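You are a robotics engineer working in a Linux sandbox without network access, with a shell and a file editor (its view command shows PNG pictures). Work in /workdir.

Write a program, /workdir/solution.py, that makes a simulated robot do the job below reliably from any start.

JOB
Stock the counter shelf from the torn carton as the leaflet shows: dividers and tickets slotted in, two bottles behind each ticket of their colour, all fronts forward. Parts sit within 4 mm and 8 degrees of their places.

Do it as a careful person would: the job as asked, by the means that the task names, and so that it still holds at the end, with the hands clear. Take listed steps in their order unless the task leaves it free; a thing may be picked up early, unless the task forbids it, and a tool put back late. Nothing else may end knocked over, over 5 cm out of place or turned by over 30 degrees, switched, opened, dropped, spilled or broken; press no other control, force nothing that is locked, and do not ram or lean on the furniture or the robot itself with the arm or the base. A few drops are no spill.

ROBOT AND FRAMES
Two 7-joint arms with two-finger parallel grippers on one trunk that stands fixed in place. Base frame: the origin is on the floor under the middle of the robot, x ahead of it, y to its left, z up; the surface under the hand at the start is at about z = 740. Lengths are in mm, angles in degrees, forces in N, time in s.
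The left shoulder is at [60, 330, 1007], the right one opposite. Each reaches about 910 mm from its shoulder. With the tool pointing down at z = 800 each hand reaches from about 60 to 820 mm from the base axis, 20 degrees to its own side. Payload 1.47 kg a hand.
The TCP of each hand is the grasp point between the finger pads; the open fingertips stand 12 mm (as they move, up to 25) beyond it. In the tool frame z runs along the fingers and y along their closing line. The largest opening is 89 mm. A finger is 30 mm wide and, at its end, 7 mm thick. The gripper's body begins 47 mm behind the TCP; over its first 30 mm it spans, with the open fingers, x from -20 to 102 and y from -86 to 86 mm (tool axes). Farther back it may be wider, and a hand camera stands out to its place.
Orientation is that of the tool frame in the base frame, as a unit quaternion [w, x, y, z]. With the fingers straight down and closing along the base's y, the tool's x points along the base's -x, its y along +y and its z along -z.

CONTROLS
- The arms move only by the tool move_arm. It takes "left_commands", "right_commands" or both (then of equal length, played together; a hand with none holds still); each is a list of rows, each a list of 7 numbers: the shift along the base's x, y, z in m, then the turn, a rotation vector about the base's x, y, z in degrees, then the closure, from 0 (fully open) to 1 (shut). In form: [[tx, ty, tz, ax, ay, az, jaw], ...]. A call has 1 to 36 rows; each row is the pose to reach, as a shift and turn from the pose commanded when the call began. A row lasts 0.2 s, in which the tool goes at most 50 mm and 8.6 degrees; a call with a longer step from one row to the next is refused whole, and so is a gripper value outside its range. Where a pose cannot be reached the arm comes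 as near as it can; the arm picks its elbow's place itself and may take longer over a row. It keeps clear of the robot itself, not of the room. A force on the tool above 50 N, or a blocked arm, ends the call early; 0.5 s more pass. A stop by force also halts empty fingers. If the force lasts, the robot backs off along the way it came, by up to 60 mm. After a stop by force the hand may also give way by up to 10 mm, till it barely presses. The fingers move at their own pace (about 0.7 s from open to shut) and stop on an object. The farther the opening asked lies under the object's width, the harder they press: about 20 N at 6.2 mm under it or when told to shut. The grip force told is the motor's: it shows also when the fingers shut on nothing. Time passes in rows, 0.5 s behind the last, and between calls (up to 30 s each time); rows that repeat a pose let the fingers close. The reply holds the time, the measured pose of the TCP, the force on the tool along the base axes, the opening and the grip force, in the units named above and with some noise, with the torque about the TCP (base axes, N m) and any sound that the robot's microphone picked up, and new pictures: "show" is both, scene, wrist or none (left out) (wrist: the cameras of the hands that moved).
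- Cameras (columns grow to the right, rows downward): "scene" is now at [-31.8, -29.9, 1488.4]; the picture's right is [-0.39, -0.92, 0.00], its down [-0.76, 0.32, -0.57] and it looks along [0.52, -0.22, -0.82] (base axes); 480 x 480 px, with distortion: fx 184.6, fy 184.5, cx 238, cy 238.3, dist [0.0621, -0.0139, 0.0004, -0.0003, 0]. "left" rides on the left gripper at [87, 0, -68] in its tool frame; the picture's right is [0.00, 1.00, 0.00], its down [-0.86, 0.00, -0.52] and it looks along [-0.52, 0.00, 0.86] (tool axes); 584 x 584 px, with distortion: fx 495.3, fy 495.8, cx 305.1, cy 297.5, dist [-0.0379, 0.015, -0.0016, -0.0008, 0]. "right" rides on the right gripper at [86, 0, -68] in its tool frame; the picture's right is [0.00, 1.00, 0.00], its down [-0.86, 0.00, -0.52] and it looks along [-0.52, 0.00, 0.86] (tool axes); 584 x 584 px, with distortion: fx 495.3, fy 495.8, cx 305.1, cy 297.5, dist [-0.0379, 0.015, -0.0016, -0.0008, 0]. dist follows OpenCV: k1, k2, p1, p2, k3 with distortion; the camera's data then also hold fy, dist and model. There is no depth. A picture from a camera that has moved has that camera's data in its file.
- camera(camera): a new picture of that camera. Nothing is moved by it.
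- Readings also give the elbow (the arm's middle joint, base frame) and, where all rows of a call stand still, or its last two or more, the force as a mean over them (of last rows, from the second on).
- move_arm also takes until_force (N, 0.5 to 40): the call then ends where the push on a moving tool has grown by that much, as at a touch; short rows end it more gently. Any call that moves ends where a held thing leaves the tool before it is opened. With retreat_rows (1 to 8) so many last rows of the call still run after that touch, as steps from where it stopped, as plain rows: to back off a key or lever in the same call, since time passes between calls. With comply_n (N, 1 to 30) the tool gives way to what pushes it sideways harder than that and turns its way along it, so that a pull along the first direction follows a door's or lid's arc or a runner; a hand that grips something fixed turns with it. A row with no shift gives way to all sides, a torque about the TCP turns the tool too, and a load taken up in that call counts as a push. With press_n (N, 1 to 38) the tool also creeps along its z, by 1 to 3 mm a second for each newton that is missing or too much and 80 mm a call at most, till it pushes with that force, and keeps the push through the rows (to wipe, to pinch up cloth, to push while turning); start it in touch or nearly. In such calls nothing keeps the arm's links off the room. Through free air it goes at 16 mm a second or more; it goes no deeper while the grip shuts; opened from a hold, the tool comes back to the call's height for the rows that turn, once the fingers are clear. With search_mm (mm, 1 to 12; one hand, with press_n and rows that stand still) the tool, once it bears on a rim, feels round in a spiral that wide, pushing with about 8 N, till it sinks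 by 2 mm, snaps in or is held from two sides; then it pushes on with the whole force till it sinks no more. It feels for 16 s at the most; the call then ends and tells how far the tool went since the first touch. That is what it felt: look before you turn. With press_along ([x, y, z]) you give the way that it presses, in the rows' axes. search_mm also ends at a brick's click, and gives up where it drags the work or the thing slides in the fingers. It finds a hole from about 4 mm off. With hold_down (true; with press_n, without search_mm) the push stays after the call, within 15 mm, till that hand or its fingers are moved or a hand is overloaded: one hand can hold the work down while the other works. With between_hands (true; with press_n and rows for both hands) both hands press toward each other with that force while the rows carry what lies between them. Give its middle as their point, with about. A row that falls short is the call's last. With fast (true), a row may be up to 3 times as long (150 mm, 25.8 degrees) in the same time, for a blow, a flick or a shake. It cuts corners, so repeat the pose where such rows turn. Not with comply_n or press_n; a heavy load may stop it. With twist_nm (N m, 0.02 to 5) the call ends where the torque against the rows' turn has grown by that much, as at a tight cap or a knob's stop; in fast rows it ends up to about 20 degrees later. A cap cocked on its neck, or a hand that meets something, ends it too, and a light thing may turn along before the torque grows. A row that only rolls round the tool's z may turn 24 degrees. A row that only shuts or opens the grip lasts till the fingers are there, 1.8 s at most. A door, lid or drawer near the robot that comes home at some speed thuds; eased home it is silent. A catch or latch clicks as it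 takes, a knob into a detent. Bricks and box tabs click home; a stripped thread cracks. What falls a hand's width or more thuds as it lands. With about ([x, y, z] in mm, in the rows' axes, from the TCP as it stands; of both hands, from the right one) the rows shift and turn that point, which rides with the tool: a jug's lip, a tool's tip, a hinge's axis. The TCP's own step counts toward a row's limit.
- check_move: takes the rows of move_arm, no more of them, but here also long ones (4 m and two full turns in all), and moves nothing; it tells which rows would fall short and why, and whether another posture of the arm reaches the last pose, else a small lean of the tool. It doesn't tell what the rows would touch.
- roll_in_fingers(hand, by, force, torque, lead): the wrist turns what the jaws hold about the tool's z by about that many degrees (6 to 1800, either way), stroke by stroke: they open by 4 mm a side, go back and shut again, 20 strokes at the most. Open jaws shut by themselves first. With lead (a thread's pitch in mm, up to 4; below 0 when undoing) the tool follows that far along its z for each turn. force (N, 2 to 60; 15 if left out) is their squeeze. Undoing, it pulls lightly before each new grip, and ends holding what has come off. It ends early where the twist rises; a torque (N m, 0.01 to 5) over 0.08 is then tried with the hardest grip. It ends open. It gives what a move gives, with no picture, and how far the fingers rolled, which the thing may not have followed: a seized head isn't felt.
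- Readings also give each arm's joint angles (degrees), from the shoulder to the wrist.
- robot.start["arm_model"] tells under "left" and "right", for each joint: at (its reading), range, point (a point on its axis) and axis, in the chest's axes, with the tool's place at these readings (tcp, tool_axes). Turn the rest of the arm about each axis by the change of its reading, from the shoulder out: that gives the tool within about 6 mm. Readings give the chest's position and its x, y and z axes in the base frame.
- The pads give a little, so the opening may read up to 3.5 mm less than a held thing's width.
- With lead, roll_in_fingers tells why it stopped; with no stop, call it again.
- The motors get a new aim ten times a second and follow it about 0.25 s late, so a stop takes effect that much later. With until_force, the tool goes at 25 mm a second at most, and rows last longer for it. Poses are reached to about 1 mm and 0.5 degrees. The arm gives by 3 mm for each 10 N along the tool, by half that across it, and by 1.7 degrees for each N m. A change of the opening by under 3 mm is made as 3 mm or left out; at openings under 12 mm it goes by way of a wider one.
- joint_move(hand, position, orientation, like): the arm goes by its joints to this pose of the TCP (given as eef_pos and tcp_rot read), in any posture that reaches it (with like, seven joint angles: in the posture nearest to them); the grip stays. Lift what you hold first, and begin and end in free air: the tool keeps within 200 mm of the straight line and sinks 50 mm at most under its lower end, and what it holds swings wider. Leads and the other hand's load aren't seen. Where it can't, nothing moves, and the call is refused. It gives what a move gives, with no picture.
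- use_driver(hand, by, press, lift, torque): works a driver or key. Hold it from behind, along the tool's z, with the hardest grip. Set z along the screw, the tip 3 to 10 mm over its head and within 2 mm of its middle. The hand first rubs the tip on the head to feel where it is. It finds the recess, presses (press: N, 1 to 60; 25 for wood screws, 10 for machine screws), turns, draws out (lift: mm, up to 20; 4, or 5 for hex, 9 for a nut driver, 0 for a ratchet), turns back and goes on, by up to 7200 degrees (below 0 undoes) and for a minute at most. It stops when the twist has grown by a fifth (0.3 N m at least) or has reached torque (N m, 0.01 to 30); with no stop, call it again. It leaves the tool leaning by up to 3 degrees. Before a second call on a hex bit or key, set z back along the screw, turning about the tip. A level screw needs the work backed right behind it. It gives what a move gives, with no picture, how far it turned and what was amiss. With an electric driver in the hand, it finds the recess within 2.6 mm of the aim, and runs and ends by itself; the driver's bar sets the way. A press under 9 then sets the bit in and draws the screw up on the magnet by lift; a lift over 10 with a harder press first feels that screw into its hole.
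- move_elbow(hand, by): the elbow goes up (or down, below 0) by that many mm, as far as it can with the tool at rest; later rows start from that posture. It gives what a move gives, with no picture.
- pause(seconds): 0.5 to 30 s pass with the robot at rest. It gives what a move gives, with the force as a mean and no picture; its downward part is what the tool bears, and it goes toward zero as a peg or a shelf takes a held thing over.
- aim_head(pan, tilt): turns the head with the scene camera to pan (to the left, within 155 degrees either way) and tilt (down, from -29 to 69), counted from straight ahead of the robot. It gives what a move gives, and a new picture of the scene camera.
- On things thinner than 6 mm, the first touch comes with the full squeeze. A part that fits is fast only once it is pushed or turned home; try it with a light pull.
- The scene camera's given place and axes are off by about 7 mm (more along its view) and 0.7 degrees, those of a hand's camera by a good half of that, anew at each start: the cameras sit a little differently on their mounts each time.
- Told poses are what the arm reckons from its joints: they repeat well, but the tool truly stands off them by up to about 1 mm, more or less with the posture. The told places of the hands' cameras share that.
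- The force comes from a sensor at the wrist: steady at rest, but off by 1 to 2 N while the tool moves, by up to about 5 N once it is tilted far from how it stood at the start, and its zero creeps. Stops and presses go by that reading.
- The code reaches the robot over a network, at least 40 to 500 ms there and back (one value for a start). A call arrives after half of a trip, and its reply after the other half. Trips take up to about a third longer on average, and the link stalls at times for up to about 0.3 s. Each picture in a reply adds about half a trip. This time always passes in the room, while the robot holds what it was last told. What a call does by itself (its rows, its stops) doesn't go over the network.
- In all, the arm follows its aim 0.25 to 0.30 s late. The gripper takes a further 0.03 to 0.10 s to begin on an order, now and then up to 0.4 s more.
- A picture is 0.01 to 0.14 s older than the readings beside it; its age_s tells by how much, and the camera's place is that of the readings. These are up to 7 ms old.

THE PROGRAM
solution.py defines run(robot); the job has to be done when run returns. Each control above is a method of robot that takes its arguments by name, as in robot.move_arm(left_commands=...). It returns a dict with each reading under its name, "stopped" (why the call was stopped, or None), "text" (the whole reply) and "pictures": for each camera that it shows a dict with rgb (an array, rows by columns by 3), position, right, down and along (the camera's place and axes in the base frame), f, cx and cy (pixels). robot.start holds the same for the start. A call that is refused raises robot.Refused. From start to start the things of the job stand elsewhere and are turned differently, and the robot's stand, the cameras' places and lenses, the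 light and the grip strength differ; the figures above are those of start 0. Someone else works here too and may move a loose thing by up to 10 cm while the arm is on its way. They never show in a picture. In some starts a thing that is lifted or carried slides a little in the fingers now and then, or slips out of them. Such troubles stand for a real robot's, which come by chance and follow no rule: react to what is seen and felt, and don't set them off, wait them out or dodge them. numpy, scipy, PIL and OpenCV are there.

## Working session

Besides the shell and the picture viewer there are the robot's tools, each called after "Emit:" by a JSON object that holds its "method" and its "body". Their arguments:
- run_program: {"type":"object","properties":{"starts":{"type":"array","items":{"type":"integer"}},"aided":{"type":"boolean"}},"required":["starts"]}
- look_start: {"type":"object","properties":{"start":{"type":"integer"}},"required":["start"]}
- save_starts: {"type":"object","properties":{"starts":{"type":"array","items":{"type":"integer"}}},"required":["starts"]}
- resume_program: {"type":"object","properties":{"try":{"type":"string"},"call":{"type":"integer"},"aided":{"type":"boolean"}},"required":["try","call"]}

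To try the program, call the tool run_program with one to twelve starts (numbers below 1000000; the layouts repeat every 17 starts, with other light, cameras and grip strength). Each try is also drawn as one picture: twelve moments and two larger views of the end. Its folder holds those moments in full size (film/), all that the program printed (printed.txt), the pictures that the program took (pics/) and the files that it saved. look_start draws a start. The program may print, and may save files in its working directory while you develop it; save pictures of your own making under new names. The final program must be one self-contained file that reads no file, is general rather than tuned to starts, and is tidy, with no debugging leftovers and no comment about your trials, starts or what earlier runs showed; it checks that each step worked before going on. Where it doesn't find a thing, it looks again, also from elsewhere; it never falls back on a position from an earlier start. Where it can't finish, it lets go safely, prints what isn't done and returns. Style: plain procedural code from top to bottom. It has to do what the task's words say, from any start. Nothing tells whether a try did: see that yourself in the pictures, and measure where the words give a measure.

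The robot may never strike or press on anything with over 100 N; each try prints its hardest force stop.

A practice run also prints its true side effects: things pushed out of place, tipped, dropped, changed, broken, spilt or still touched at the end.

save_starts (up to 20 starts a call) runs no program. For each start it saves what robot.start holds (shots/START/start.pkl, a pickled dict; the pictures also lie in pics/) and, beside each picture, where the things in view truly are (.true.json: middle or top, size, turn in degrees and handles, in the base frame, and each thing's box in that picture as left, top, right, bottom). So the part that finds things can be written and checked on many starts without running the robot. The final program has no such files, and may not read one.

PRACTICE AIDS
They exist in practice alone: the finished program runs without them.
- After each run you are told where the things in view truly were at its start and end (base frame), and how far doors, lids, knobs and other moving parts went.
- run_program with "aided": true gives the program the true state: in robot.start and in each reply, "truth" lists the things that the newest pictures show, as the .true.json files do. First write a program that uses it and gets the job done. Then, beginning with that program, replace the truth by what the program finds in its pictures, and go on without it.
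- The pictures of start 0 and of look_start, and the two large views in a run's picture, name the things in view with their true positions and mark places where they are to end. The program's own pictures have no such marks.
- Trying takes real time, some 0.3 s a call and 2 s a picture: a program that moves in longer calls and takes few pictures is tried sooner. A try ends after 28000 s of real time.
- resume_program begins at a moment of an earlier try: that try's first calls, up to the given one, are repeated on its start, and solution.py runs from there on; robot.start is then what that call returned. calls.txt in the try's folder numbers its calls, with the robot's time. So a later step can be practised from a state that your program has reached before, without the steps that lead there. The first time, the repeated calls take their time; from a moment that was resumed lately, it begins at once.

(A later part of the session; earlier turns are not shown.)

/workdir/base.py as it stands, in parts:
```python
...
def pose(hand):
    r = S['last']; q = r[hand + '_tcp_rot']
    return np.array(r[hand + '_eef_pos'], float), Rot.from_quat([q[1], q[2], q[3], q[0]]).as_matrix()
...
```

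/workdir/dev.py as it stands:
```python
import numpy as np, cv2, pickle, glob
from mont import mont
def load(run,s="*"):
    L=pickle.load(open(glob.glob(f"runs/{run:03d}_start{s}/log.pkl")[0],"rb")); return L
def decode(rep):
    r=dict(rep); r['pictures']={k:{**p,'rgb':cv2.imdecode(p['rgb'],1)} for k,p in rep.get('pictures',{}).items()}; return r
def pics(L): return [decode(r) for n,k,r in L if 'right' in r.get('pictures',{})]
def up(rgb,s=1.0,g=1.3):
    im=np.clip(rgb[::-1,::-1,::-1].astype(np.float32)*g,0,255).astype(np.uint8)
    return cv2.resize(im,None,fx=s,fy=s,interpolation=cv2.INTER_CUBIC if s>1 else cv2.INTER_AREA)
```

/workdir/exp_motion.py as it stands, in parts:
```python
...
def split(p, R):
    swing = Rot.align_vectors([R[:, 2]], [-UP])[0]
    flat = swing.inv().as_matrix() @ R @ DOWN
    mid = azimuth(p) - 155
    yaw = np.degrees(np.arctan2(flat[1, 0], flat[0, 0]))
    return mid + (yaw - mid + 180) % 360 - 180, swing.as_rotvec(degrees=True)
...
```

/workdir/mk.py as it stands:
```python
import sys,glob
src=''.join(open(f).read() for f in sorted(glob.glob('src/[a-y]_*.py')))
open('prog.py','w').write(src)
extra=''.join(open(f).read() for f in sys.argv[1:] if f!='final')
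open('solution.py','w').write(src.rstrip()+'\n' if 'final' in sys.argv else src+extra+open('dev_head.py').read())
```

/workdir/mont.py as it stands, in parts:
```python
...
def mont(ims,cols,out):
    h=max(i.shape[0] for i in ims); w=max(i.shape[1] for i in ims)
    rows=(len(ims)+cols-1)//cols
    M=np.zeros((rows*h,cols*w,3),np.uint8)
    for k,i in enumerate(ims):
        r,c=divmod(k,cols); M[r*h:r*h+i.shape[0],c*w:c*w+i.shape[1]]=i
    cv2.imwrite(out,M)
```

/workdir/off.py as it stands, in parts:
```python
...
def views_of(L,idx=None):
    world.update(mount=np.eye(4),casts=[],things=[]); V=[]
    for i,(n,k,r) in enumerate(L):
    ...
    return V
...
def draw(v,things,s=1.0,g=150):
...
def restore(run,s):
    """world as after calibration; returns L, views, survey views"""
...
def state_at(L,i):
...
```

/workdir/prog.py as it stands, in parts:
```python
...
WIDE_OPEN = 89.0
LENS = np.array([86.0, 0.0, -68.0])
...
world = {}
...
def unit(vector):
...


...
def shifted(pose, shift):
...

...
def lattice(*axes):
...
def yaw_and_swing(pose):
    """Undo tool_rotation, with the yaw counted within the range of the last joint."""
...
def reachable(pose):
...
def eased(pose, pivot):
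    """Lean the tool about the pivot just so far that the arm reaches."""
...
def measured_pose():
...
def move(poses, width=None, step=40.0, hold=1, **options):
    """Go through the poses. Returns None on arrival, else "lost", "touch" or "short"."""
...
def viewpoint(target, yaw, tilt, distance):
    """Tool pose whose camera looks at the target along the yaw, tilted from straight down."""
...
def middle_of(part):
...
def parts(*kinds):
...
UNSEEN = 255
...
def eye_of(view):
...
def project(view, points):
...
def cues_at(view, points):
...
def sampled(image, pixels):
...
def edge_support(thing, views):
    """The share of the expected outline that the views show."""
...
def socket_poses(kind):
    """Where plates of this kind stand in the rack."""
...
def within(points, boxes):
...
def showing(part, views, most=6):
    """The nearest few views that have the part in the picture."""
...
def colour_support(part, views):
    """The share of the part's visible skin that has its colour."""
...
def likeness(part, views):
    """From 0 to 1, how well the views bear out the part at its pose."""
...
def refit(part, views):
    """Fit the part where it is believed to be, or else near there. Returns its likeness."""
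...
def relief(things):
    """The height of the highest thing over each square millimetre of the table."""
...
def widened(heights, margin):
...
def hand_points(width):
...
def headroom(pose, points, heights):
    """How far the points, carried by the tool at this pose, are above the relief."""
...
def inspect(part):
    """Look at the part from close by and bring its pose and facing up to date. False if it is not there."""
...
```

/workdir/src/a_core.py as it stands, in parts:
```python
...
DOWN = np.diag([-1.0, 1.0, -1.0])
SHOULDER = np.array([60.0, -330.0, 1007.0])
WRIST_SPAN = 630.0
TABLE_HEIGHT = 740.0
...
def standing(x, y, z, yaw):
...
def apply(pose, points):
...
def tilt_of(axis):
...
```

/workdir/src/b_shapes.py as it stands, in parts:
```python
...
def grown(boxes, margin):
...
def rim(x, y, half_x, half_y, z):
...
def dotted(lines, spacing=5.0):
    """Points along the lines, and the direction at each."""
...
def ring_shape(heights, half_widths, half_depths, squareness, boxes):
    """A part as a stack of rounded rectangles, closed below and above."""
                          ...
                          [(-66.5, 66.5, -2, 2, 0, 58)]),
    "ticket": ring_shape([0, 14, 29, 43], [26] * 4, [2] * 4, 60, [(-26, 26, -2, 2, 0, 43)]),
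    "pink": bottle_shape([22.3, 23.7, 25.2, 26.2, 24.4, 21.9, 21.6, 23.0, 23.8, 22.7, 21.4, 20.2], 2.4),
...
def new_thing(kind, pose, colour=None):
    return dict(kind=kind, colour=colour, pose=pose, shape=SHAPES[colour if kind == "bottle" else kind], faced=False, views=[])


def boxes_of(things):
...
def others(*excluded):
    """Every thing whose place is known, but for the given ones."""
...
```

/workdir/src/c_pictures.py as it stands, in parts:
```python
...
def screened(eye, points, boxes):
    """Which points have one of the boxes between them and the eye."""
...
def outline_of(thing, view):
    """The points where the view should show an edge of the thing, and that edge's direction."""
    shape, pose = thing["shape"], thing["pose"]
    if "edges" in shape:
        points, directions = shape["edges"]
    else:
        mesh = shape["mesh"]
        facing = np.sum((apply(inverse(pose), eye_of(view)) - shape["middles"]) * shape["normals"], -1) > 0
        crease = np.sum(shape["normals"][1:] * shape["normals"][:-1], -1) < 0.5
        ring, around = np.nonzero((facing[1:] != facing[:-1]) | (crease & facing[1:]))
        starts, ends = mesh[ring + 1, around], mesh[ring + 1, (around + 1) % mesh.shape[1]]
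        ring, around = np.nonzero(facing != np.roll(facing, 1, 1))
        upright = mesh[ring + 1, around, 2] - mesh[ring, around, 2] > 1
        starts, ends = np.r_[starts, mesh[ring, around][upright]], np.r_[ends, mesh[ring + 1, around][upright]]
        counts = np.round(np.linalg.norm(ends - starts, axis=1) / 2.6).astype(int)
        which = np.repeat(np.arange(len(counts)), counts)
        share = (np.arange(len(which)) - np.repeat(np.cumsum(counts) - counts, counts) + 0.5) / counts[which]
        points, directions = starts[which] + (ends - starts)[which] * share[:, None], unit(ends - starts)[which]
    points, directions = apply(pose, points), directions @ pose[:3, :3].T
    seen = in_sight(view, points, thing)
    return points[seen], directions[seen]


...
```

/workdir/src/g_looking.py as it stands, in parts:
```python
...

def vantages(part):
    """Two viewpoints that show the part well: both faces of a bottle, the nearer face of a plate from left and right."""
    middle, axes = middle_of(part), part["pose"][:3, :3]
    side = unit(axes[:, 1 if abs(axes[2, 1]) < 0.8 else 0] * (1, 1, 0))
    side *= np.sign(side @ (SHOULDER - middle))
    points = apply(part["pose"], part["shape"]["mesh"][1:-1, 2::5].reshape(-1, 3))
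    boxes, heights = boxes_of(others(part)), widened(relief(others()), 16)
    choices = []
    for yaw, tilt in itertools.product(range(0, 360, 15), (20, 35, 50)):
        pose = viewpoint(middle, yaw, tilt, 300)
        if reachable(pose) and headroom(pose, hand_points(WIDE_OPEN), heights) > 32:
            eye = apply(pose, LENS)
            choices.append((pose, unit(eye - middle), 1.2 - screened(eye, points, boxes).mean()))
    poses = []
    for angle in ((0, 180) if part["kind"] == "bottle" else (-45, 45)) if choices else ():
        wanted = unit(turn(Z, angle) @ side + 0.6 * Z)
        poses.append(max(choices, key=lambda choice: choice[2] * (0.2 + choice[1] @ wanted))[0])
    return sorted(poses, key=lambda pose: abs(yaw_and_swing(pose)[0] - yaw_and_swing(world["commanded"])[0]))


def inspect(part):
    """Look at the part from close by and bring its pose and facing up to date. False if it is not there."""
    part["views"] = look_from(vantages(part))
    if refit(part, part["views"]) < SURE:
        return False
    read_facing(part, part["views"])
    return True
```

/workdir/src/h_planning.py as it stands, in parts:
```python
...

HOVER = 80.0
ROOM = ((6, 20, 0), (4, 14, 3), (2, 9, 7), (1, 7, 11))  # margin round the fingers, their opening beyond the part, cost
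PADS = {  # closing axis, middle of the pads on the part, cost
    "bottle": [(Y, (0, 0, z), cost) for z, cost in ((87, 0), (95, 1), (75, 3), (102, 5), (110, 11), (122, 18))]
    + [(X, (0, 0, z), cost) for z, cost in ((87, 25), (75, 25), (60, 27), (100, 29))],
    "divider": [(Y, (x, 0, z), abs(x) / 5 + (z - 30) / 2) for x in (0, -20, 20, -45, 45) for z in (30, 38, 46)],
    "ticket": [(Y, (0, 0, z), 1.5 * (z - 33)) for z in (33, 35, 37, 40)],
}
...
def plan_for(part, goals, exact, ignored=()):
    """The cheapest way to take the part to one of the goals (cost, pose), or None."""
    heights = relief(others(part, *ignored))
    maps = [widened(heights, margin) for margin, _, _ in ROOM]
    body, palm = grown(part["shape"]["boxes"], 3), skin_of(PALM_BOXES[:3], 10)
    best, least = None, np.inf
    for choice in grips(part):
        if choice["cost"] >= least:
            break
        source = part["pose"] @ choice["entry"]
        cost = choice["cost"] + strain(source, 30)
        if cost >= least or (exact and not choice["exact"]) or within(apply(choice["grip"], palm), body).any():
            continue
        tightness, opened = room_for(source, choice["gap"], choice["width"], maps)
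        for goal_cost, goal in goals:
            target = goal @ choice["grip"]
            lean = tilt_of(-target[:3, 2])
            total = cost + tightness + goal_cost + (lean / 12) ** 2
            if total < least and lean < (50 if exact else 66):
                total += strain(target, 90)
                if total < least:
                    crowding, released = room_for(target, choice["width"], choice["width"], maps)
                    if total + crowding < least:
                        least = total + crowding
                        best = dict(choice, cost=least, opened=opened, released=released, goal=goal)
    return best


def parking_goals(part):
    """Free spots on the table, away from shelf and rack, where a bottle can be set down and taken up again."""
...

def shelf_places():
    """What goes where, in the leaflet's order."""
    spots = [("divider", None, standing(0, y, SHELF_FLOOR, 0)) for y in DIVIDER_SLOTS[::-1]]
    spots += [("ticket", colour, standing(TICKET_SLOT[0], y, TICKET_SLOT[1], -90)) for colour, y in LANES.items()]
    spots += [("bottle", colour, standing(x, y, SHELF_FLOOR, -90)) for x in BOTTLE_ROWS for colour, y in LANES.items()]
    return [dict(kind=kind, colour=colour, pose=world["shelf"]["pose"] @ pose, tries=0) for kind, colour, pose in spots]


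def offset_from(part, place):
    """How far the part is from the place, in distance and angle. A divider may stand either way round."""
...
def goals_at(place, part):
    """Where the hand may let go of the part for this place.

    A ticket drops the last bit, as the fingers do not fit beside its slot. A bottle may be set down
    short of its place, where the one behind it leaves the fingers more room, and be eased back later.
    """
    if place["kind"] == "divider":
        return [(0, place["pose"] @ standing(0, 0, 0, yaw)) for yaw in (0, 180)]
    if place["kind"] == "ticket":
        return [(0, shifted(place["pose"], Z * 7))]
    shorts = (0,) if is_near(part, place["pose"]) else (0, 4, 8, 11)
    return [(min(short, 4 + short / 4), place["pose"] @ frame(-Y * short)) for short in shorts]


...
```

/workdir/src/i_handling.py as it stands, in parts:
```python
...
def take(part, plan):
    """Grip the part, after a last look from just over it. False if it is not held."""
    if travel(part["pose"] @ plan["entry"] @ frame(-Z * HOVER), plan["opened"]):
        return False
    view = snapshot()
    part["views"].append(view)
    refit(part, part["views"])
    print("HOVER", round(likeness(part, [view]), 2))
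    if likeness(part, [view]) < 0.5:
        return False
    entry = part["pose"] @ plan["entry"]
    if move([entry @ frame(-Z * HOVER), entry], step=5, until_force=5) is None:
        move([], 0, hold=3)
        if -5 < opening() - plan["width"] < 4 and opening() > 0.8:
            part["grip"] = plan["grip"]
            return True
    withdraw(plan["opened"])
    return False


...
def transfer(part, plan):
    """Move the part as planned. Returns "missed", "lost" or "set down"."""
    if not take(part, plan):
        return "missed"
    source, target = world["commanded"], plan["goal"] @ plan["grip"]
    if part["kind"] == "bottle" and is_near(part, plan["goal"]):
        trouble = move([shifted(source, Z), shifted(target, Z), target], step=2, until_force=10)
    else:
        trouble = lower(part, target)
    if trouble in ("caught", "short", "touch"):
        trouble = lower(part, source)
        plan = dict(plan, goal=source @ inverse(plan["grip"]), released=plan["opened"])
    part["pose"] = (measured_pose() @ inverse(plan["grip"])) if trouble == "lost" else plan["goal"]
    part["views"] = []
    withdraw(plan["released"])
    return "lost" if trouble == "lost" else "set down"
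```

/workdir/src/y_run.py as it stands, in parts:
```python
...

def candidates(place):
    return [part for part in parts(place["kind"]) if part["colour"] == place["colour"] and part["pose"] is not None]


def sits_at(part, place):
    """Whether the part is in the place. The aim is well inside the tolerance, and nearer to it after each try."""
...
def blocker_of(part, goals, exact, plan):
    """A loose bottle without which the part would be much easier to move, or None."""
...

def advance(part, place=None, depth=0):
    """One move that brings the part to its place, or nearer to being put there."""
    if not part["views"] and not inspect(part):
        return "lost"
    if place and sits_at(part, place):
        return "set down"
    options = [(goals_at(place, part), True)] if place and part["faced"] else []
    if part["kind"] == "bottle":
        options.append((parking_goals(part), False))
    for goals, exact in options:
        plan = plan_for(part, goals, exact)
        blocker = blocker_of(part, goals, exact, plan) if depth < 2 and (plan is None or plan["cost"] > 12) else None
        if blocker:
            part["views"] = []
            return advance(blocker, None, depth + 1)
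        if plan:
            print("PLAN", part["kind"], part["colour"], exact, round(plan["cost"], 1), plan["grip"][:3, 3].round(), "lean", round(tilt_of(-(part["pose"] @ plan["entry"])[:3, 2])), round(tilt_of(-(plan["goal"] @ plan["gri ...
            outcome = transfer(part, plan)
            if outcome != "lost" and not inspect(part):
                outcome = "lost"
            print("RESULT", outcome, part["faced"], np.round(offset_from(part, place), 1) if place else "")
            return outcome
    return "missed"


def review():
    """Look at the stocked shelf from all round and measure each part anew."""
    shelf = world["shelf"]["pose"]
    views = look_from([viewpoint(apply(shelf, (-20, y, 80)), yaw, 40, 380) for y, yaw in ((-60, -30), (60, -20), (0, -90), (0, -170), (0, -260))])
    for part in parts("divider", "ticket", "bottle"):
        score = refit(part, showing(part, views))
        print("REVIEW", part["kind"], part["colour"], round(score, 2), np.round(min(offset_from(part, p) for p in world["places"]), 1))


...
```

```bash
cd /workdir && python3 - <<'E'
def sub(f,a,b,n=1):
    s=open(f).read(); assert a in s,(f,a); open(f,'w').write(s.replace(a,b) if n==0 else s.replace(a,b,n))
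sub('src/a_core.py','WRIST_SPAN = 630.0','WRIST_SPAN = 635.0')
sub('src/h_planning.py','''    "ticket": [(Y, (0, 0, z), 1.5 * (z - 33)) for z in (33, 35, 37, 40)],''','''    "ticket": [(Y, (x, 0, z), abs(x) / 4 + 2 * abs(z - 33)) for x in (0, -12, 12) for z in (31, 33, 35, 37, 40)],''')
sub('src/h_planning.py','''def shelf_places():''','''def socket_goals(part):
    """The free sockets of the rack, where a plate can be stood and taken up again."""
    taken = boxes_of([plate for plate in others(part) if plate["kind"] == part["kind"]])
    free = [pose for pose in socket_poses(part["kind"]) if not within(apply(pose, [Z * 20]), grown(taken, 10))[0]]
    return [(max(0, np.linalg.norm((pose[:3, 3] - SHOULDER)[:2]) - 660) / 5, pose @ standing(0, 0, 0, yaw)) for pose in free for yaw in (0, 180)]


def shelf_places():''')
sub('src/b_shapes.py','faced=False, views=[])','faced=False, views=[], moves=0)')
s=open('src/y_run.py').read()
a=s.index('def advance('); b=s.index('def review(')
s=s[:a]+'''def advance(part, place=None, depth=0):
    """One move that brings the part to its place, or to where it can be gripped better, or a bottle out of its way."""
    if not part["views"] and not inspect(part):
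        return "lost"
    if place and sits_at(part, place):
        return "set down"
    direct = [(goals_at(place, part), True, limit) for limit in (FAIR_COST[part["kind"]] + 15 * part["moves"], np.inf) if place and part["faced"]]
    aside = (parking_goals(part) if part["kind"] == "bottle" else socket_goals(part), False, np.inf)
    for goals, exact, limit in direct[:1] + [aside] + direct[1:]:
        plan = plan_for(part, goals, exact)
        blocker = blocker_of(part, goals, exact, plan) if depth < 2 and (plan is None or plan["cost"] > 12) else None
        if blocker:
            part["views"] = []
            return advance(blocker, None, depth + 1)
        if plan and plan["cost"] < limit:
            print("PLAN", part["kind"], part["colour"], exact, round(plan["cost"], 1), plan["grip"][:3, 3].round(), "lean", round(tilt_of(-(part["pose"] @ plan["entry"])[:3, 2])), round(tilt_of(-(plan["goal"] @ plan["grip"])[:3, 2])), plan["opened"], plan["released"], plan["goal"][:3, 3].round())
            outcome = transfer(part, plan)
            if outcome != "lost" and not inspect(part):
                outcome = "lost"
            print("RESULT", outcome, part["faced"], np.round(offset_from(part, place), 1) if place else "")
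            return outcome
    print("NOPLAN", part["kind"], part["colour"])
    return "missed"


'''+s[b:]
s=s.replace('''def candidates(place):''','''FAIR_COST = {"divider": 35, "ticket": 20, "bottle": 34}


def candidates(place):''',1)
open('src/y_run.py','w').write(s)
sub('src/i_handling.py','''    part["views"] = []
    withdraw''','''    part.update(views=[], moves=part["moves"] + 1)
    withdraw''')
sub('src/i_handling.py','''    print("HOVER", round(likeness(part, [view]), 2))
    if likeness(part, [view]) < 0.5:''','''    print("HOVER", round(edge_support(part, [view]), 2), round(colour_support(part, [view]), 2) if part["colour"] else "")
    if likeness(part, [view]) < 0.45:''')
E
cat > sh.sh <<'E'
#!/bin/bash
# summary of a try
grep -v '^$' $1/printed.txt | grep -vE "^  #[0-9]+ .*\] +(PIC )?$|left joints|TOUCH" | sed -e 's/ j\[[^]]*\]//' -e 's/np.float64//g' -e 's/  */ /g' -e 's/\. / /g' -e 's/\.\]/]/g' -e 's/None //' -e 's/set down //' | cut -c1-${2:-200} | awk '/^(HOVER|DOWN|SEARCH|RESULT)/{printf " | %s",$0; next} /^REVIEW/{if(!r)printf "\nREVIEW"; r=1; $1="";printf " |%s",$0; next} {r=0; printf "\n%s",$0} END{print ""}' | sed -e 's/HOVER/H/' -e 's/RESULT/R/' -e 's/DOWN/D/g' -e 's/^PLAN //'
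E
python3 mk.py
```

```text
(no output)
```

Emit:
{"method": "run_program", "body": {"starts": [7,9], "aided": true}}

```text
start 7: the program ran to its end; ended at 834 s after 379 calls; force stops 0; side effects: none; picture: runs/013_start7/film.png
truly, at the start (base frame, mm): shelf divider middle [635.0, 250.0, 777.0], turned -90.0 degrees; shelf divider middle [635.0, 208.0, 777.0], turned -90.0 degrees; shelf divider middle [635.0, 166.0, 777.0], turned -90.0 degrees; shelf ticket middle [610.0, 78.0, 769.0], turned -90.0 degrees; travel shampoo middle [847.0, -424.0, 807.0], turned -81.0 degrees; travel shampoo middle [620.0, -545.0, 812.0], turned -117.0 degrees; shelf ticket middle [710.0, 78.0, 769.0], turned -90.0 degrees; travel shampoo middle [730.0, -420.0, 812.0], turned 50.0 degrees; travel shampoo middle [802.0, -24.0, 807.0], turned -90.0 degrees; shelf ticket middle [560.0, 78.0, 769.0], turned -90.0 degrees; travel shampoo middle [426.0, -205.0, 807.0], turned 99.0 degrees; travel shampoo middle [508.0, -219.0, 807.0], turned -116.0 degrees; shelf ticket middle [660.0, 78.0, 769.0], turned -90.0 degrees; travel shampoo middle [714.0, -551.0, 812.0], turned 175.0 degrees; travel shampoo middle [728.0, -137.0, 807.0], turned 155.0 degrees
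truly, at the end (base frame, mm): shelf divider middle [615.0, -150.0, 799.0], turned -90.0 degrees; shelf divider middle [635.0, 212.0, 777.0], turned -90.0 degrees; shelf divider middle [615.0, -80.0, 799.0], turned -90.0 degrees; shelf ticket middle [610.0, 78.0, 769.0], turned -90.0 degrees; travel shampoo middle [847.0, -424.0, 807.0], turned -81.0 degrees; travel shampoo middle [620.0, -545.0, 812.0], turned -117.0 degrees; shelf ticket middle [710.0, 78.0, 769.0], turned -90.0 degrees; travel shampoo middle [730.0, -420.0, 812.0], turned 50.0 degrees; travel shampoo middle [802.0, -24.0, 807.0], turned -90.0 degrees; shelf ticket middle [560.0, 78.0, 769.0], turned -90.0 degrees; travel shampoo middle [426.0, -205.0, 807.0], turned 99.0 degrees; travel shampoo middle [401.0, -99.0, 807.0], turned -180.0 degrees; shelf ticket middle [660.0, 78.0, 769.0], turned -90.0 degrees; travel shampoo middle [714.0, -551.0, 812.0], turned 175.0 degrees; travel shampoo middle [728.0, -137.0, 807.0], turned 155.0 degrees; torn carton middle [650.0, -494.0, 782.0], turned -90.0 degrees

start 9: the program ran to its end; ended at 871 s after 309 calls; force stops 0; side effects: none; picture: runs/013_start9/film.png
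truly, at the start (base frame, mm): shelf divider middle [635.0, 150.0, 777.0], turned -90.0 degrees; shelf divider middle [635.0, 108.0, 777.0], turned -90.0 degrees; shelf divider middle [635.0, 66.0, 777.0], turned -90.0 degrees; shelf ticket middle [610.0, -22.0, 769.0], turned -90.0 degrees; travel shampoo middle [566.0, -779.0, 807.0], turned -114.0 degrees; travel shampoo middle [667.0, -675.0, 812.0], turned -61.0 degrees; shelf ticket middle [710.0, -22.0, 769.0], turned -90.0 degrees; travel shampoo middle [746.0, -273.0, 807.0], turned 30.0 degrees; travel shampoo middle [520.0, -405.0, 807.0], turned 144.0 degrees; shelf ticket middle [560.0, -22.0, 769.0], turned -90.0 degrees; travel shampoo middle [789.0, -512.0, 807.0], turned 109.0 degrees; travel shampoo middle [889.0, -594.0, 807.0], turned -160.0 degrees; shelf ticket middle [660.0, -22.0, 769.0], turned -90.0 degrees; travel shampoo middle [711.0, -506.0, 812.0], turned -92.0 degrees; travel shampoo middle [418.0, -526.0, 807.0], turned -112.0 degrees
truly, at the end (base frame, mm): shelf divider middle [615.0, -320.0, 799.0], turned -90.0 degrees; shelf divider middle [616.0, -249.0, 799.0], turned -90.0 degrees; shelf divider middle [615.0, -179.0, 799.0], turned -90.0 degrees; shelf ticket middle [539.0, -145.0, 781.0], turned -90.0 degrees; travel shampoo middle [566.0, -779.0, 807.0], turned -114.0 degrees; travel shampoo middle [667.0, -675.0, 812.0], turned -61.0 degrees; shelf ticket middle [539.0, -215.0, 781.0], turned -90.0 degrees; travel shampoo middle [746.0, -273.0, 807.0], turned 30.0 degrees; travel shampoo middle [520.0, -405.0, 807.0], turned 144.0 degrees; shelf ticket middle [539.0, -285.0, 781.0], turned -90.0 degrees; travel shampoo middle [789.0, -512.0, 807.0], turned 109.0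 degrees; travel shampoo middle [889.0, -594.0, 807.0], turned -160.0 degrees; shelf ticket middle [539.0, -354.0, 781.0], turned -90.0 degrees; travel shampoo middle [711.0, -506.0, 812.0], turned -92.0 degrees; travel shampoo middle [418.0, -526.0, 807.0], turned -112.0 degrees; torn carton middle [651.0, -574.0, 782.0], turned -90.0 degrees
```

```bash
cd /workdir; for d in runs/013*; do echo $d; ./sh.sh $d; done
```

```text
runs/013_start7

divider True 3.1 [-3 0 42] lean 15 15 24 24 [615 -81 770] | H 0.89  | D touch -0.5 | R True [0.3 0.6]
divider True 19.1 [-48 0 50] lean 15 15 24 18 [ 615 -151 770] | H 0.9 
 #75 t188.7 move_ [530.4, 165.0, 888.6] w0.0 F[-0.4, 0.3, 0.4] ['stopped in row 7 (right hand): the held thing left the tool; the commanded pose is now the measured one'] | R lost True [3.254e+02 2.000e-01]
bottle blue False 2.2 [ 0 0 100] lean 0 0 51 51 [ 400 -100 740] | H 0.62 0.75 | D touch 5.6 | R True 
divider True 25.6 [-51 0 49] lean 30 30 24 24 [ 615 -151 770] | H 0.77  | D touch -0.2 | R True [0.8 0.7]
REVIEW | divider 0.95 [0.3 0.2]
CRASH Traceback (most recent call last):
 File "solution.py", line 1344, in run
 try: _run(_Rec(robot))
 ~~~~^^^^^^^^^^^^^
 File "solution.py", line 1313, in run
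 review()
 ~~~~~~^^
 File "solution.py", line 1287, in review
 score = refit(part, showing(part, views))
 ~~~~~~~^^^^^^^^^^^^^
 File "solution.py", line 652, in showing
 ends = apply(part["pose"], np.outer((0.3, 0.6, 0.9), Z) * part["shape"]["height"])
 File "solution.py", line 68, in apply
 return np.asarray(points) @ pose[:3, :3].T + pose[:3, 3]
 ~~~~^^^^^^^^
TypeError: 'NoneType' object is not subscriptable
CPU 46
runs/013_start9

divider True 0.0 [ 0 0 43] lean 0 0 24 24 [ 616 -179 770] | H 0.89  | D touch -0.2 | R True [0.7 0.5]
divider True 0.4 [-1 0 43] lean 5 5 24 24 [ 616 -249 770] | H 0.93  | D touch -0.6 | R True [1.1 0.4]
divider True 3.2 [-3 0 42] lean 15 15 24 24 [ 616 -319 770] | H 0.91  | D touch -0.5 | R True [0.4 0.4]
ticket pink True 0.0 [ 0 0 46] lean 0 0 24 24 [ 539 -144 767] | H 0.86 0.67 | D -0.4 | R True [1.7 1.2]
ticket yellow True 5.3 [ 2 0 48] lean 10 10 24 24 [ 539 -214 767] | H 0.83 0.64 | D -0.3 | R True [1.2 0.6]
ticket blue True 0.0 [ 0 0 46] lean 2 0 24 24 [ 539 -284 767] | H 0.79 0.6 | D 0.1 | R True [4.7 1.4]
ticket blue True 4.0 [ 0 0 48] lean 1 0 24 24 [ 539 -284 767] | H 0.88 0.67 | D 0.3 | R True [5 1.6]
ticket blue True 4.0 [ 0 0 48] lean 2 0 24 24 [ 539 -284 767] | H 0.84 0.67 | D 0.4 | R True [5.5 2 ]
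ticket blue True 4.0 [ 0 0 48] lean 2 0 24 24 [ 539 -284 767] | H 0.67 0.53 | D -0.1 | R True [5.1 1.9]
ticket blue True 4.0 [ 0 0 48] lean 2 0 24 24 [ 539 -284 767] | H 0.82 0.6 | D 0.8 | R True [1.1 1.1]
ticket black True 0.0 [ 0 0 46] lean 0 0 24 24 [ 539 -354 767] | H 0.72 0.33 | D -1.2 | R True [4 0.3]
ticket black True 14.0 [ 0 0 53] lean 0 0 24 24 [ 539 -354 767] | H 0.77 0.27 | D -1.0 | R True [4.5 0.9]
ticket black True 8.3 [-1 0 50] lean 4 5 24 24 [ 539 -354 767] | H 0.88 0.67 | D -0.3 | R True [4.5 0.7]
ticket black True 8.0 [ 0 0 50] lean 1 0 24 24 [ 539 -354 767] | H 0.86 0.33 | D -0.9 | R True [4.6 0.8]
ticket black True 8.0 [ 0 0 50] lean 1 0 24 24 [ 539 -354 767] | H 0.86 0.4 | D -0.4 | R True [4.3 0.9]
ticket black True 8.0 [ 0 0 50] lean 1 0 24 24 [ 539 -354 767] | H 0.86 0.4 | D -1.2 | R True [5 1.2]
REVIEW | divider 0.94 [0.9 0.1] | divider 0.91 [0.9 0.2] | divider 0.88 [0.5 0.3] | ticket blue 0.94 [0.9 0.4] | ticket pink 0.96 [1 0.5] | ticket black 0.92 [2.6 5.3] | ticket yellow 0.92 [1 0.4] | bottle pink 0.92 [314.1 152.2] | bottle pink 0.72 [426.7 161.1] | bottle yellow 0.88 [113.4 118.7] | bottle yellow 0.88 [ 56.9 125.4] | bottle blue 0.9 [349.5 110 ] | bottle blue 0.86 [220 162.7] | bottle black 0.9 [205.2 159.9] | bottle black 0.91 [171.2 177.7]
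Not done: pink bottle is not in its place.
Not done: yellow bottle is not in its place.
Not done: blue bottle is not in its place.
Not done: black bottle is not in its place.
Not done: pink bottle is not in its place.
Not done: yellow bottle is not in its place.
Not done: blue bottle is not in its place.
Not done: black bottle is not in its place.
CPU 36
```

```bash
cd /workdir && python3 - <<'E'
from off import *
L=load(13,9); V=views_of(L); ims=[]
import re
lines=open('runs/013_start9/printed.txt').read().split('\n'); last=0; idx=[]
for l in lines:
    m=re.match(r'  #(\d+)',l)
    if m: last=int(m.group(1))
    if l.startswith('RESULT'): idx.append(last)
for k,col in ((5,'blue'),(10,'black')):
    i=idx[k]; N=[v for v in V if v['i']<=i+1][-2:]; state_at(L,N[-1]['i']); b=[t for t in parts('ticket') if t['colour']==col][0]
    pl=[p for p in world['places'] if p['kind']=='ticket' and p['colour']==col][0]
    for mode in (0,1):
        if mode: b['pose']=pl['pose']
        print(refit(b,N),(b['pose'][:3,3]-pl['pose'][:3,3]).round(1))
        for v in N:
            im=draw(v,[b],3.0,200); u=np.clip(((583-project(v,middle_of(b)))*3).astype(int),170,1580); ims.append(im[u[1]-150:u[1]+150,u[0]-170:u[0]+170])
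mont(ims,4,'v/a.png')
L=load(13,7)
for i in range(70,78):
    r=L[i][2]; print(i,L[i][0],r.get('right_eef_pos'),r.get('right_gripper_width'),r.get('right_grasp_force'),r.get('right_wrist_force'),r.get('right_ft_torque'),[ (t['centre'],t['tilt']) for t in r.get('truth',[]) if 'divider' in t['name'] and t['centre'][1]>190])
E
```

```text
0.8733333333333333 [1.1 0.2 4.7]
0.9241379310344827 [ 0.3  0.1 -0.8]
0.8424657534246576 [3.9 0.5 0.3]
0.76875 [-3.6  2.3 -4.3]
70 move_arm [566.0, 205.8, 874.7] 24.8 0.1 [-0.3, 0.1, 0.0] [-0.02, -0.04, -0.01] [([635.0, 250.0, 777.0], 0), ([635.0, 208.0, 777.0], 0)]
71 move_arm [566.2, 205.6, 874.9] 24.8 0.1 [-0.6, -0.1, 0.1] [0.01, -0.07, 0.0] [([635.0, 250.0, 777.0], 0), ([635.0, 208.0, 777.0], 0)]
72 camera None None None None None [([635.0, 250.0, 777.0], 0), ([635.0, 208.0, 777.0], 0)]
73 move_arm [586.9, 206.7, 797.7] 24.8 0.1 [0.0, 0.4, -0.2] [-0.07, -0.01, -0.02] [([635.0, 250.0, 777.0], 0), ([635.0, 208.0, 777.0], 0)]
74 move_arm [586.9, 206.7, 797.8] 3.9 25.5 [-0.2, 0.5, -0.2] [-0.07, -0.05, -0.01] [([635.0, 250.0, 777.0], 0), ([635.0, 208.0, 777.0], 0)]
75 move_arm [530.4, 165.0, 888.6] 0.0 23.3 [-0.4, 0.3, 0.4] [-0.06, -0.05, -0.02] [([635.0, 250.0, 777.0], 0), ([635.0, 212.0, 777.0], 11)]
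76 move_arm [530.4, 165.0, 888.8] 17.9 0.1 [-0.6, 0.1, -0.5] [-0.02, -0.11, -0.01] [([635.0, 250.0, 777.0], 0), ([635.0, 212.0, 777.0], 11)]
77 move_arm [509.7, 165.0, 966.5] 17.9 0.1 [-0.3, 0.3, 0.2] [-0.05, -0.04, -0.02] [([635.0, 250.0, 777.0], 0), ([635.0, 212.0, 777.0], 11)]
```

View /workdir/v/a.png

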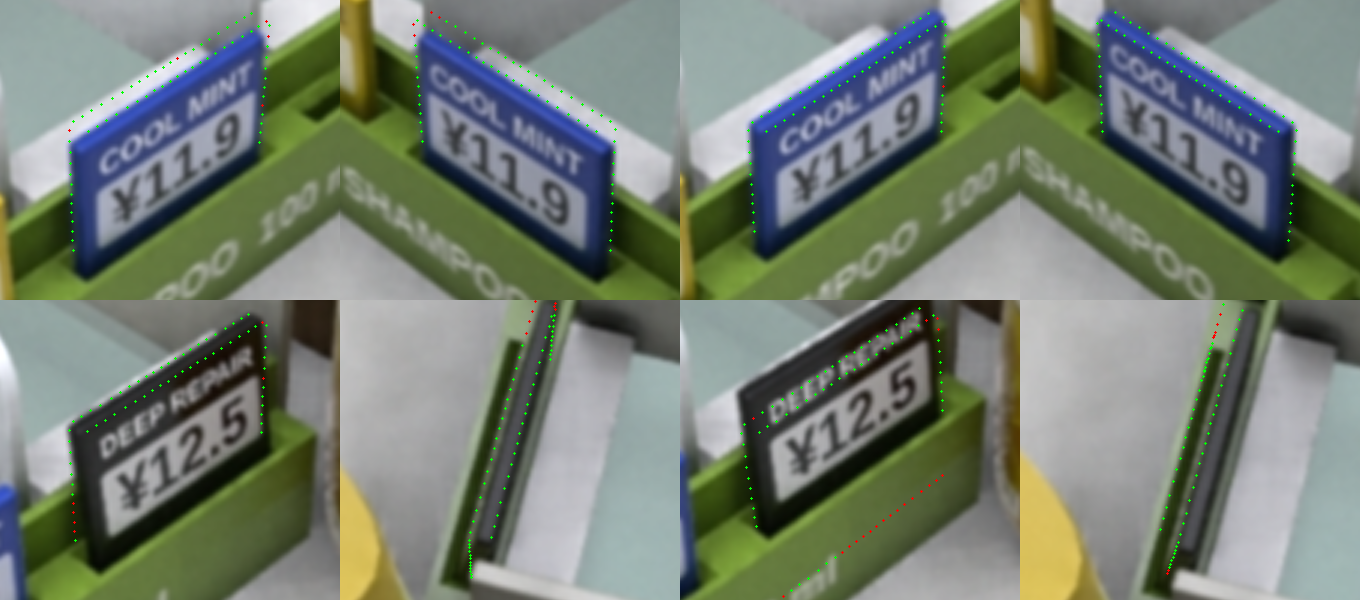

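```bash
cd /workdir && python3 - <<'E'
from off import *
L=load(13,7)
for r in L[75][1]['right_commands'][:9]: print(np.round(np.r_[np.array(r[:3])*1000,r[3:]],1))
print(L[74][2]['right_joint angles'],L[75][2]['right_joint angles'])
L,V=restore(11,9)
for col in ('blue','black','pink'):
  b=[t for t in parts('ticket') if t['colour']==col][0]
  v=max(V,key=lambda v:(unit(eye_of(v)-middle_of(b))@-b['pose'][:3,1])/np.linalg.norm(eye_of(v)-middle_of(b))*(cues_at(v,middle_of(b))!=UNSEEN))
  xs,zs=np.arange(-28,28,.25),np.arange(5,46,.25)
  im=sampled(v['rgb'],project(v,apply(b['pose'],lattice(xs,[-2],zs)[:,0]))).min(2)
  p=np.gradient(np.percentile(im[30:-30],80,axis=0)); q=np.gradient(im[:,(zs>16)&(zs<27)].mean(1))
  print(col,'z',zs[(zs<20)][p[zs<20].argmax()],zs[(zs>24)&(zs<31.5)][p[(zs>24)&(zs<31.5)].argmin()],'x',xs[(xs>-25)&(xs<-18)][q[(xs>-25)&(xs<-18)].argmax()],xs[(xs>20)&(xs<25)][q[(xs>20)&(xs<25)].argmin()])
E
cat > exp3.py <<'E'
def run(robot):
    world.update(robot=robot, reply=robot.start, jaw=1.0); world['commanded']=measured_pose()
    for k in range(9):
        r=move([eased(shifted(world['commanded'],Z*10),world['commanded'][:3,3])],step=10,show='wrist')
        print(r,world['reply']['right_ft_torque'],[(t['centre'],t['tilt']) for t in world['reply']['truth'] if 'divider' in t['name'] and 190<t['centre'][1]<230])
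E
python3 mk.py exp3.py
```

```text
[ 0.   0.  28.2  0.4 -0.4  0.   1. ]
[ 0.   0.  56.5  0.7 -0.7  0.   1. ]
[ 0.   0.  84.7  1.4 -1.4  0.   1. ]
[ 0.   0.  84.7  1.4 -1.4 -0.   1. ]
[-20.8 -15.   86.5   0.7  -0.7   0.    1. ]
[-41.5 -29.9  88.2   0.    0.    0.    1. ]
[-60.7 -45.   90.    0.    0.    0.    1. ]
[-79.8 -60.1  91.8   0.    0.    0.    1. ]
[-95.9 -75.4  93.5   0.    0.    0.    1. ]
[56.0, 66.2, -17.1, 47.1, 4.6, 58.0, 48.3] [63.2, 40.5, -19.1, 78.0, 1.0, 53.2, 49.1]
blue z 14.75 30.0 x -22.75 22.75
black z 14.75 29.75 x -23.0 22.5
pink z 14.25 30.25 x -23.0 22.5
```

Emit:
{"method": "resume_program", "body": {"try": "013_start7", "call": 74, "aided": true}}

```text
start 7: the program ran to its end; ended at 199 s after 9 calls; force stops 0; side effects: none; picture: runs/014_start7/film.png
truly, at the start (base frame, mm): shelf divider middle [635.0, 250.0, 777.0], turned -90.0 degrees; shelf divider middle [635.0, 208.0, 777.0], turned -90.0 degrees; shelf divider middle [635.0, 166.0, 777.0], turned -90.0 degrees; shelf ticket middle [610.0, 78.0, 769.0], turned -90.0 degrees; travel shampoo middle [847.0, -424.0, 807.0], turned -81.0 degrees; travel shampoo middle [620.0, -545.0, 812.0], turned -117.0 degrees; shelf ticket middle [710.0, 78.0, 769.0], turned -90.0 degrees; travel shampoo middle [730.0, -420.0, 812.0], turned 50.0 degrees; travel shampoo middle [802.0, -24.0, 807.0], turned -90.0 degrees; shelf ticket middle [560.0, 78.0, 769.0], turned -90.0 degrees; travel shampoo middle [426.0, -205.0, 807.0], turned 99.0 degrees; travel shampoo middle [508.0, -219.0, 807.0], turned -116.0 degrees; shelf ticket middle [660.0, 78.0, 769.0], turned -90.0 degrees; travel shampoo middle [714.0, -551.0, 812.0], turned 175.0 degrees; travel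 shampoo middle [728.0, -137.0, 807.0], turned 155.0 degrees
truly, at the end (base frame, mm): shelf divider middle [635.0, 250.0, 777.0], turned -90.0 degrees; shelf divider middle [636.0, 208.0, 777.0], turned -90.0 degrees; shelf divider middle [615.0, -80.0, 799.0], turned -90.0 degrees; shelf ticket middle [610.0, 78.0, 769.0], turned -90.0 degrees; travel shampoo middle [847.0, -424.0, 807.0], turned -81.0 degrees; travel shampoo middle [620.0, -545.0, 812.0], turned -117.0 degrees; shelf ticket middle [710.0, 78.0, 769.0], turned -90.0 degrees; travel shampoo middle [730.0, -420.0, 812.0], turned 50.0 degrees; travel shampoo middle [802.0, -24.0, 807.0], turned -90.0 degrees; shelf ticket middle [560.0, 78.0, 769.0], turned -90.0 degrees; shelf ticket middle [660.0, 78.0, 769.0], turned -90.0 degrees; travel shampoo middle [714.0, -551.0, 812.0], turned 175.0 degrees
```

```bash
cd /workdir && sed -n '72,77p' runs/013_start7/calls.txt | cut -c1-120; grep -v '^$' runs/014*/printed.txt | cut -c1-170
```

```text
72 179.9 s camera
73 184.6 s move_arm
74 186.2 s move_arm
75 188.7 s move_arm
76 190.2 s move_arm
77 191.9 s move_arm
  #1 t187.5 move_ [586.6, 206.7, 808.0] w3.9 F[0.2, -0.2, -0.5] j[56, 65, -17, 47, 5, 59, 48] PIC 
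None [0.01, 0.04, 0.0] [([635.0, 207.0, 787.0], 0)]
  #2 t188.7 move_ [586.1, 206.1, 817.7] w3.9 F[-0.3, 0.2, -0.5] j[56, 64, -17, 48, 5, 59, 48] PIC 
None [-0.04, -0.03, -0.01] [([634.0, 207.0, 797.0], 0)]
  #3 t190.3 move_ [586.8, 206.0, 827.2] w3.9 F[-0.6, 0.0, -0.5] j[56, 63, -17, 48, 4, 60, 48] PIC 
None [-0.02, -0.07, -0.01] [([635.0, 207.0, 806.0], 0)]
  #4 t191.7 move_ [586.6, 206.6, 837.2] w3.9 F[0.0, 0.4, -0.4] j[56, 63, -17, 47, 4, 61, 48] PIC 
None [-0.06, 0.01, -0.02] [([635.0, 208.0, 817.0], 0)]
  #5 t193.0 move_ [586.4, 206.4, 847.3] w3.9 F[-0.5, -0.3, -0.1] j[56, 61, -17, 49, 4, 60, 48] PIC 
None [0.03, -0.05, 0.01] [([635.0, 207.0, 827.0], 1)]
  #6 t194.4 move_ [586.2, 206.4, 857.7] w3.9 F[-0.1, 0.1, -0.4] j[56, 61, -17, 48, 4, 62, 48] PIC 
None [-0.02, 0.01, -0.02] [([635.0, 207.0, 837.0], 1)]
  #7 t195.8 move_ [586.5, 206.6, 867.9] w0.0 F[-0.2, -0.1, 0.0] j[56, 60, -17, 47, 4, 63, 48] PIC ['stopped in row 2 (right hand): the held thing left the tool; the comma
lost [0.01, -0.03, -0.01] [([636.0, 208.0, 777.0], 0)]
  #8 t197.3 move_ [586.1, 206.1, 878.2] w0.0 F[-0.4, 0.4, -0.1] j[56, 58, -18, 48, 4, 62, 48] PIC 
None [-0.06, -0.05, -0.03] [([636.0, 208.0, 777.0], 0)]
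  #9 t198.5 move_ [586.1, 206.3, 888.1] w0.0 F[0.1, 0.5, -0.2] j[56, 58, -17, 49, 4, 63, 48] PIC 
None [-0.08, 0.0, -0.03] [([636.0, 208.0, 777.0], 0)]
CPU 0
```

```bash
cd /workdir && python3 - <<'E'
def sub(f,a,b,n=1):
    s=open(f).read(); assert a in s,(f,a); open(f,'w').write(s.replace(a,b) if n==0 else s.replace(a,b,n))
sub('src/b_shapes.py','''    "ticket": ring_shape([0, 14, 29, 43], [26] * 4, [2] * 4, 60, [(-26, 26, -2, 2, 0, 43)]),''','''    "ticket": dict(ring_shape([0, 14, 29, 43], [26] * 4, [2] * 4, 60, [(-26, 26, -2, 2, 0, 43)]),
                   price_box=dotted([[(x, -2.1, z) for x, z, _ in line] for line in rim(0, 22.3, 22.7, 7.7, 0)], 2.6)),''')
sub('src/c_pictures.py','''unit(ends - starts)[which]
    points, directions = apply''','''unit(ends - starts)[which]
        if "price_box" in shape and thing["faced"] and unit(eye_of(view) - pose[:3, 3]) @ pose[:3, 1] < -0.25:
            points, directions = np.r_[points, shape["price_box"][0]], np.r_[directions, shape["price_box"][1]]
    points, directions = apply''')
s=open('src/g_looking.py').read(); a=s.index('def vantages(part):'); b=s.index('def inspect(part):')
s=s[:a]+'''def vantages(part):
    """Two viewpoints that show the part's faces well and from different sides."""
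    middle, front = middle_of(part), -part["pose"][:3, 1]
    points = apply(part["pose"], part["shape"]["mesh"][1:-1, 2::5].reshape(-1, 3))
    boxes, heights = boxes_of(others(part)), widened(relief(others()), 16)
    poses = [viewpoint(middle, yaw, tilt, 300) for yaw, tilt in itertools.product(range(0, 360, 15), (20, 35, 50))]
    poses = [pose for pose in poses if reachable(pose) and headroom(pose, hand_points(WIDE_OPEN), heights) > 32]
    if not poses:
        return []
    eyes = np.array([apply(pose, LENS) for pose in poses])
    sights = unit(eyes - middle)
    merit = (0.25 + abs(sights @ front)) * np.array([1.1 - screened(eye, points, boxes).mean() for eye in eyes])
    apart = np.cross(sights[:, None], sights)
    if part["kind"] == "bottle":
        pairs = np.linalg.norm(apart, axis=2) * (1 + (np.outer(sights @ front, sights @ front) < 0))
    else:
        pairs = abs(apart[..., 2])
        merit *= 1 + (sights @ front > 0.3) * (part["kind"] == "ticket")
    chosen = [poses[i] for i in np.unravel_index(np.argmax(pairs * np.outer(merit, merit)), pairs.shape)]
    return sorted(chosen, key=lambda pose: abs(yaw_and_swing(pose)[0] - yaw_and_swing(world["commanded"])[0]))


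'''+s[b:]
open('src/g_looking.py','w').write(s)
sub('src/h_planning.py','abs(x) / 5 + (z - 30) / 2','abs(x) / 2 + (z - 30) / 2')
sub('src/h_planning.py','abs(x) / 4 + 2 * abs(z - 33)','abs(x) / 2 + 2 * abs(z - 33)')
sub('src/h_planning.py','''        return [(0, shifted(place["pose"], Z * 7))]''','''        return [(0, place["pose"])]''')
sub('src/h_planning.py','''    """Where the hand may let go of the part for this place.

    A ticket drops the last bit, as the fingers do not fit beside its slot. A bottle may be set down
    short of its place, where the one behind it leaves the fingers more room, and be eased back later.
    """''','''    """Where to set the part down for this place.

    A bottle may be set down short of its place, where the one behind it leaves the fingers more room, and be eased back later.
    """''')
sub('src/h_planning.py','''            target = goal @ choice["grip"]
''','''            target = shifted(goal @ choice["grip"], Z * drop)
''')
sub('src/h_planning.py','''    best, least = None, np.inf
''','''    drop = TICKET_DROP if exact and part["kind"] == "ticket" else 0
    best, least = None, np.inf
''')
sub('src/h_planning.py','released=released, goal=goal)','released=released, goal=goal, target=target)')
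sub('src/h_planning.py','''HOVER = 80.0
''','''HOVER = 80.0
TICKET_DROP = 7.0  # the fingers do not fit beside a ticket's slot, so it is let go this far above its seat
''')
sub('src/i_handling.py','source, target = world["commanded"], plan["goal"] @ plan["grip"]','source, target = world["commanded"], plan["target"]')
sub('src/y_run.py','''        score = refit(part, showing(part, views))''','''        if part["pose"] is None:
            continue
        score = refit(part, showing(part, views))''')
E
python3 mk.py; python3 - <<'E'
from off import *
import re
L=load(13,9); V=views_of(L)
lines=open('runs/013_start9/printed.txt').read().split('\n'); last=0; idx=[]
for l in lines:
    m=re.match(r'  #(\d+)',l)
    if m: last=int(m.group(1))
    if l.startswith('RESULT'): idx.append(last)
for k,col in zip(range(3,16),['pink','yellow']+['blue']*5+['black']*6):
    i=idx[k]; N=[v for v in V if v['i']<=i+1][-2:]; state_at(L,N[-1]['i']); b=[t for t in parts('ticket') if t['colour']==col][0]
    pl=[p for p in world['places'] if p['kind']=='ticket' and p['colour']==col][0]; o=[]
    for dz in (0,7):
        b['pose']=shifted(pl['pose'],Z*dz); o+=[round(refit(b,N),2),np.round(offset_from(b,pl),1)]
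    print(col,*o)
print([ (apply(p,LENS)-middle_of(b)).round() for p in vantages(b)])
E
```

```text
pink 0.92 [1. 1.] 0.82 [5.6 3.1]
yellow 0.92 [1.1 0.5] 0.91 [1.1 0.4]
blue 0.95 [0.6 1. ] 0.86 [5.1 2.2]
blue 0.95 [0.9 1. ] 0.87 [4.9 1.6]
blue 0.96 [0.9 1.1] 0.84 [5.5 2.2]
blue 0.95 [0.7 1. ] 0.84 [5.2 1.9]
blue 0.95 [0.8 1. ] 0.8 [5.2 2.1]
black 0.64 [0. 0.] 0.71 [6.4 5.9]
black 0.91 [0.8 0.8] 0.88 [4.5 0.9]
black 0.91 [0.9 1. ] 0.88 [4.6 1.2]
black 0.92 [1.1 0.9] 0.89 [4.6 0.8]
black 0.92 [0.5 0.9] 0.86 [4.3 1.3]
black 0.94 [1.3 1.3] 0.88 [4.8 1.3]
[array([-164., -164.,  193.]), array([-200.,  116.,  193.])]
```

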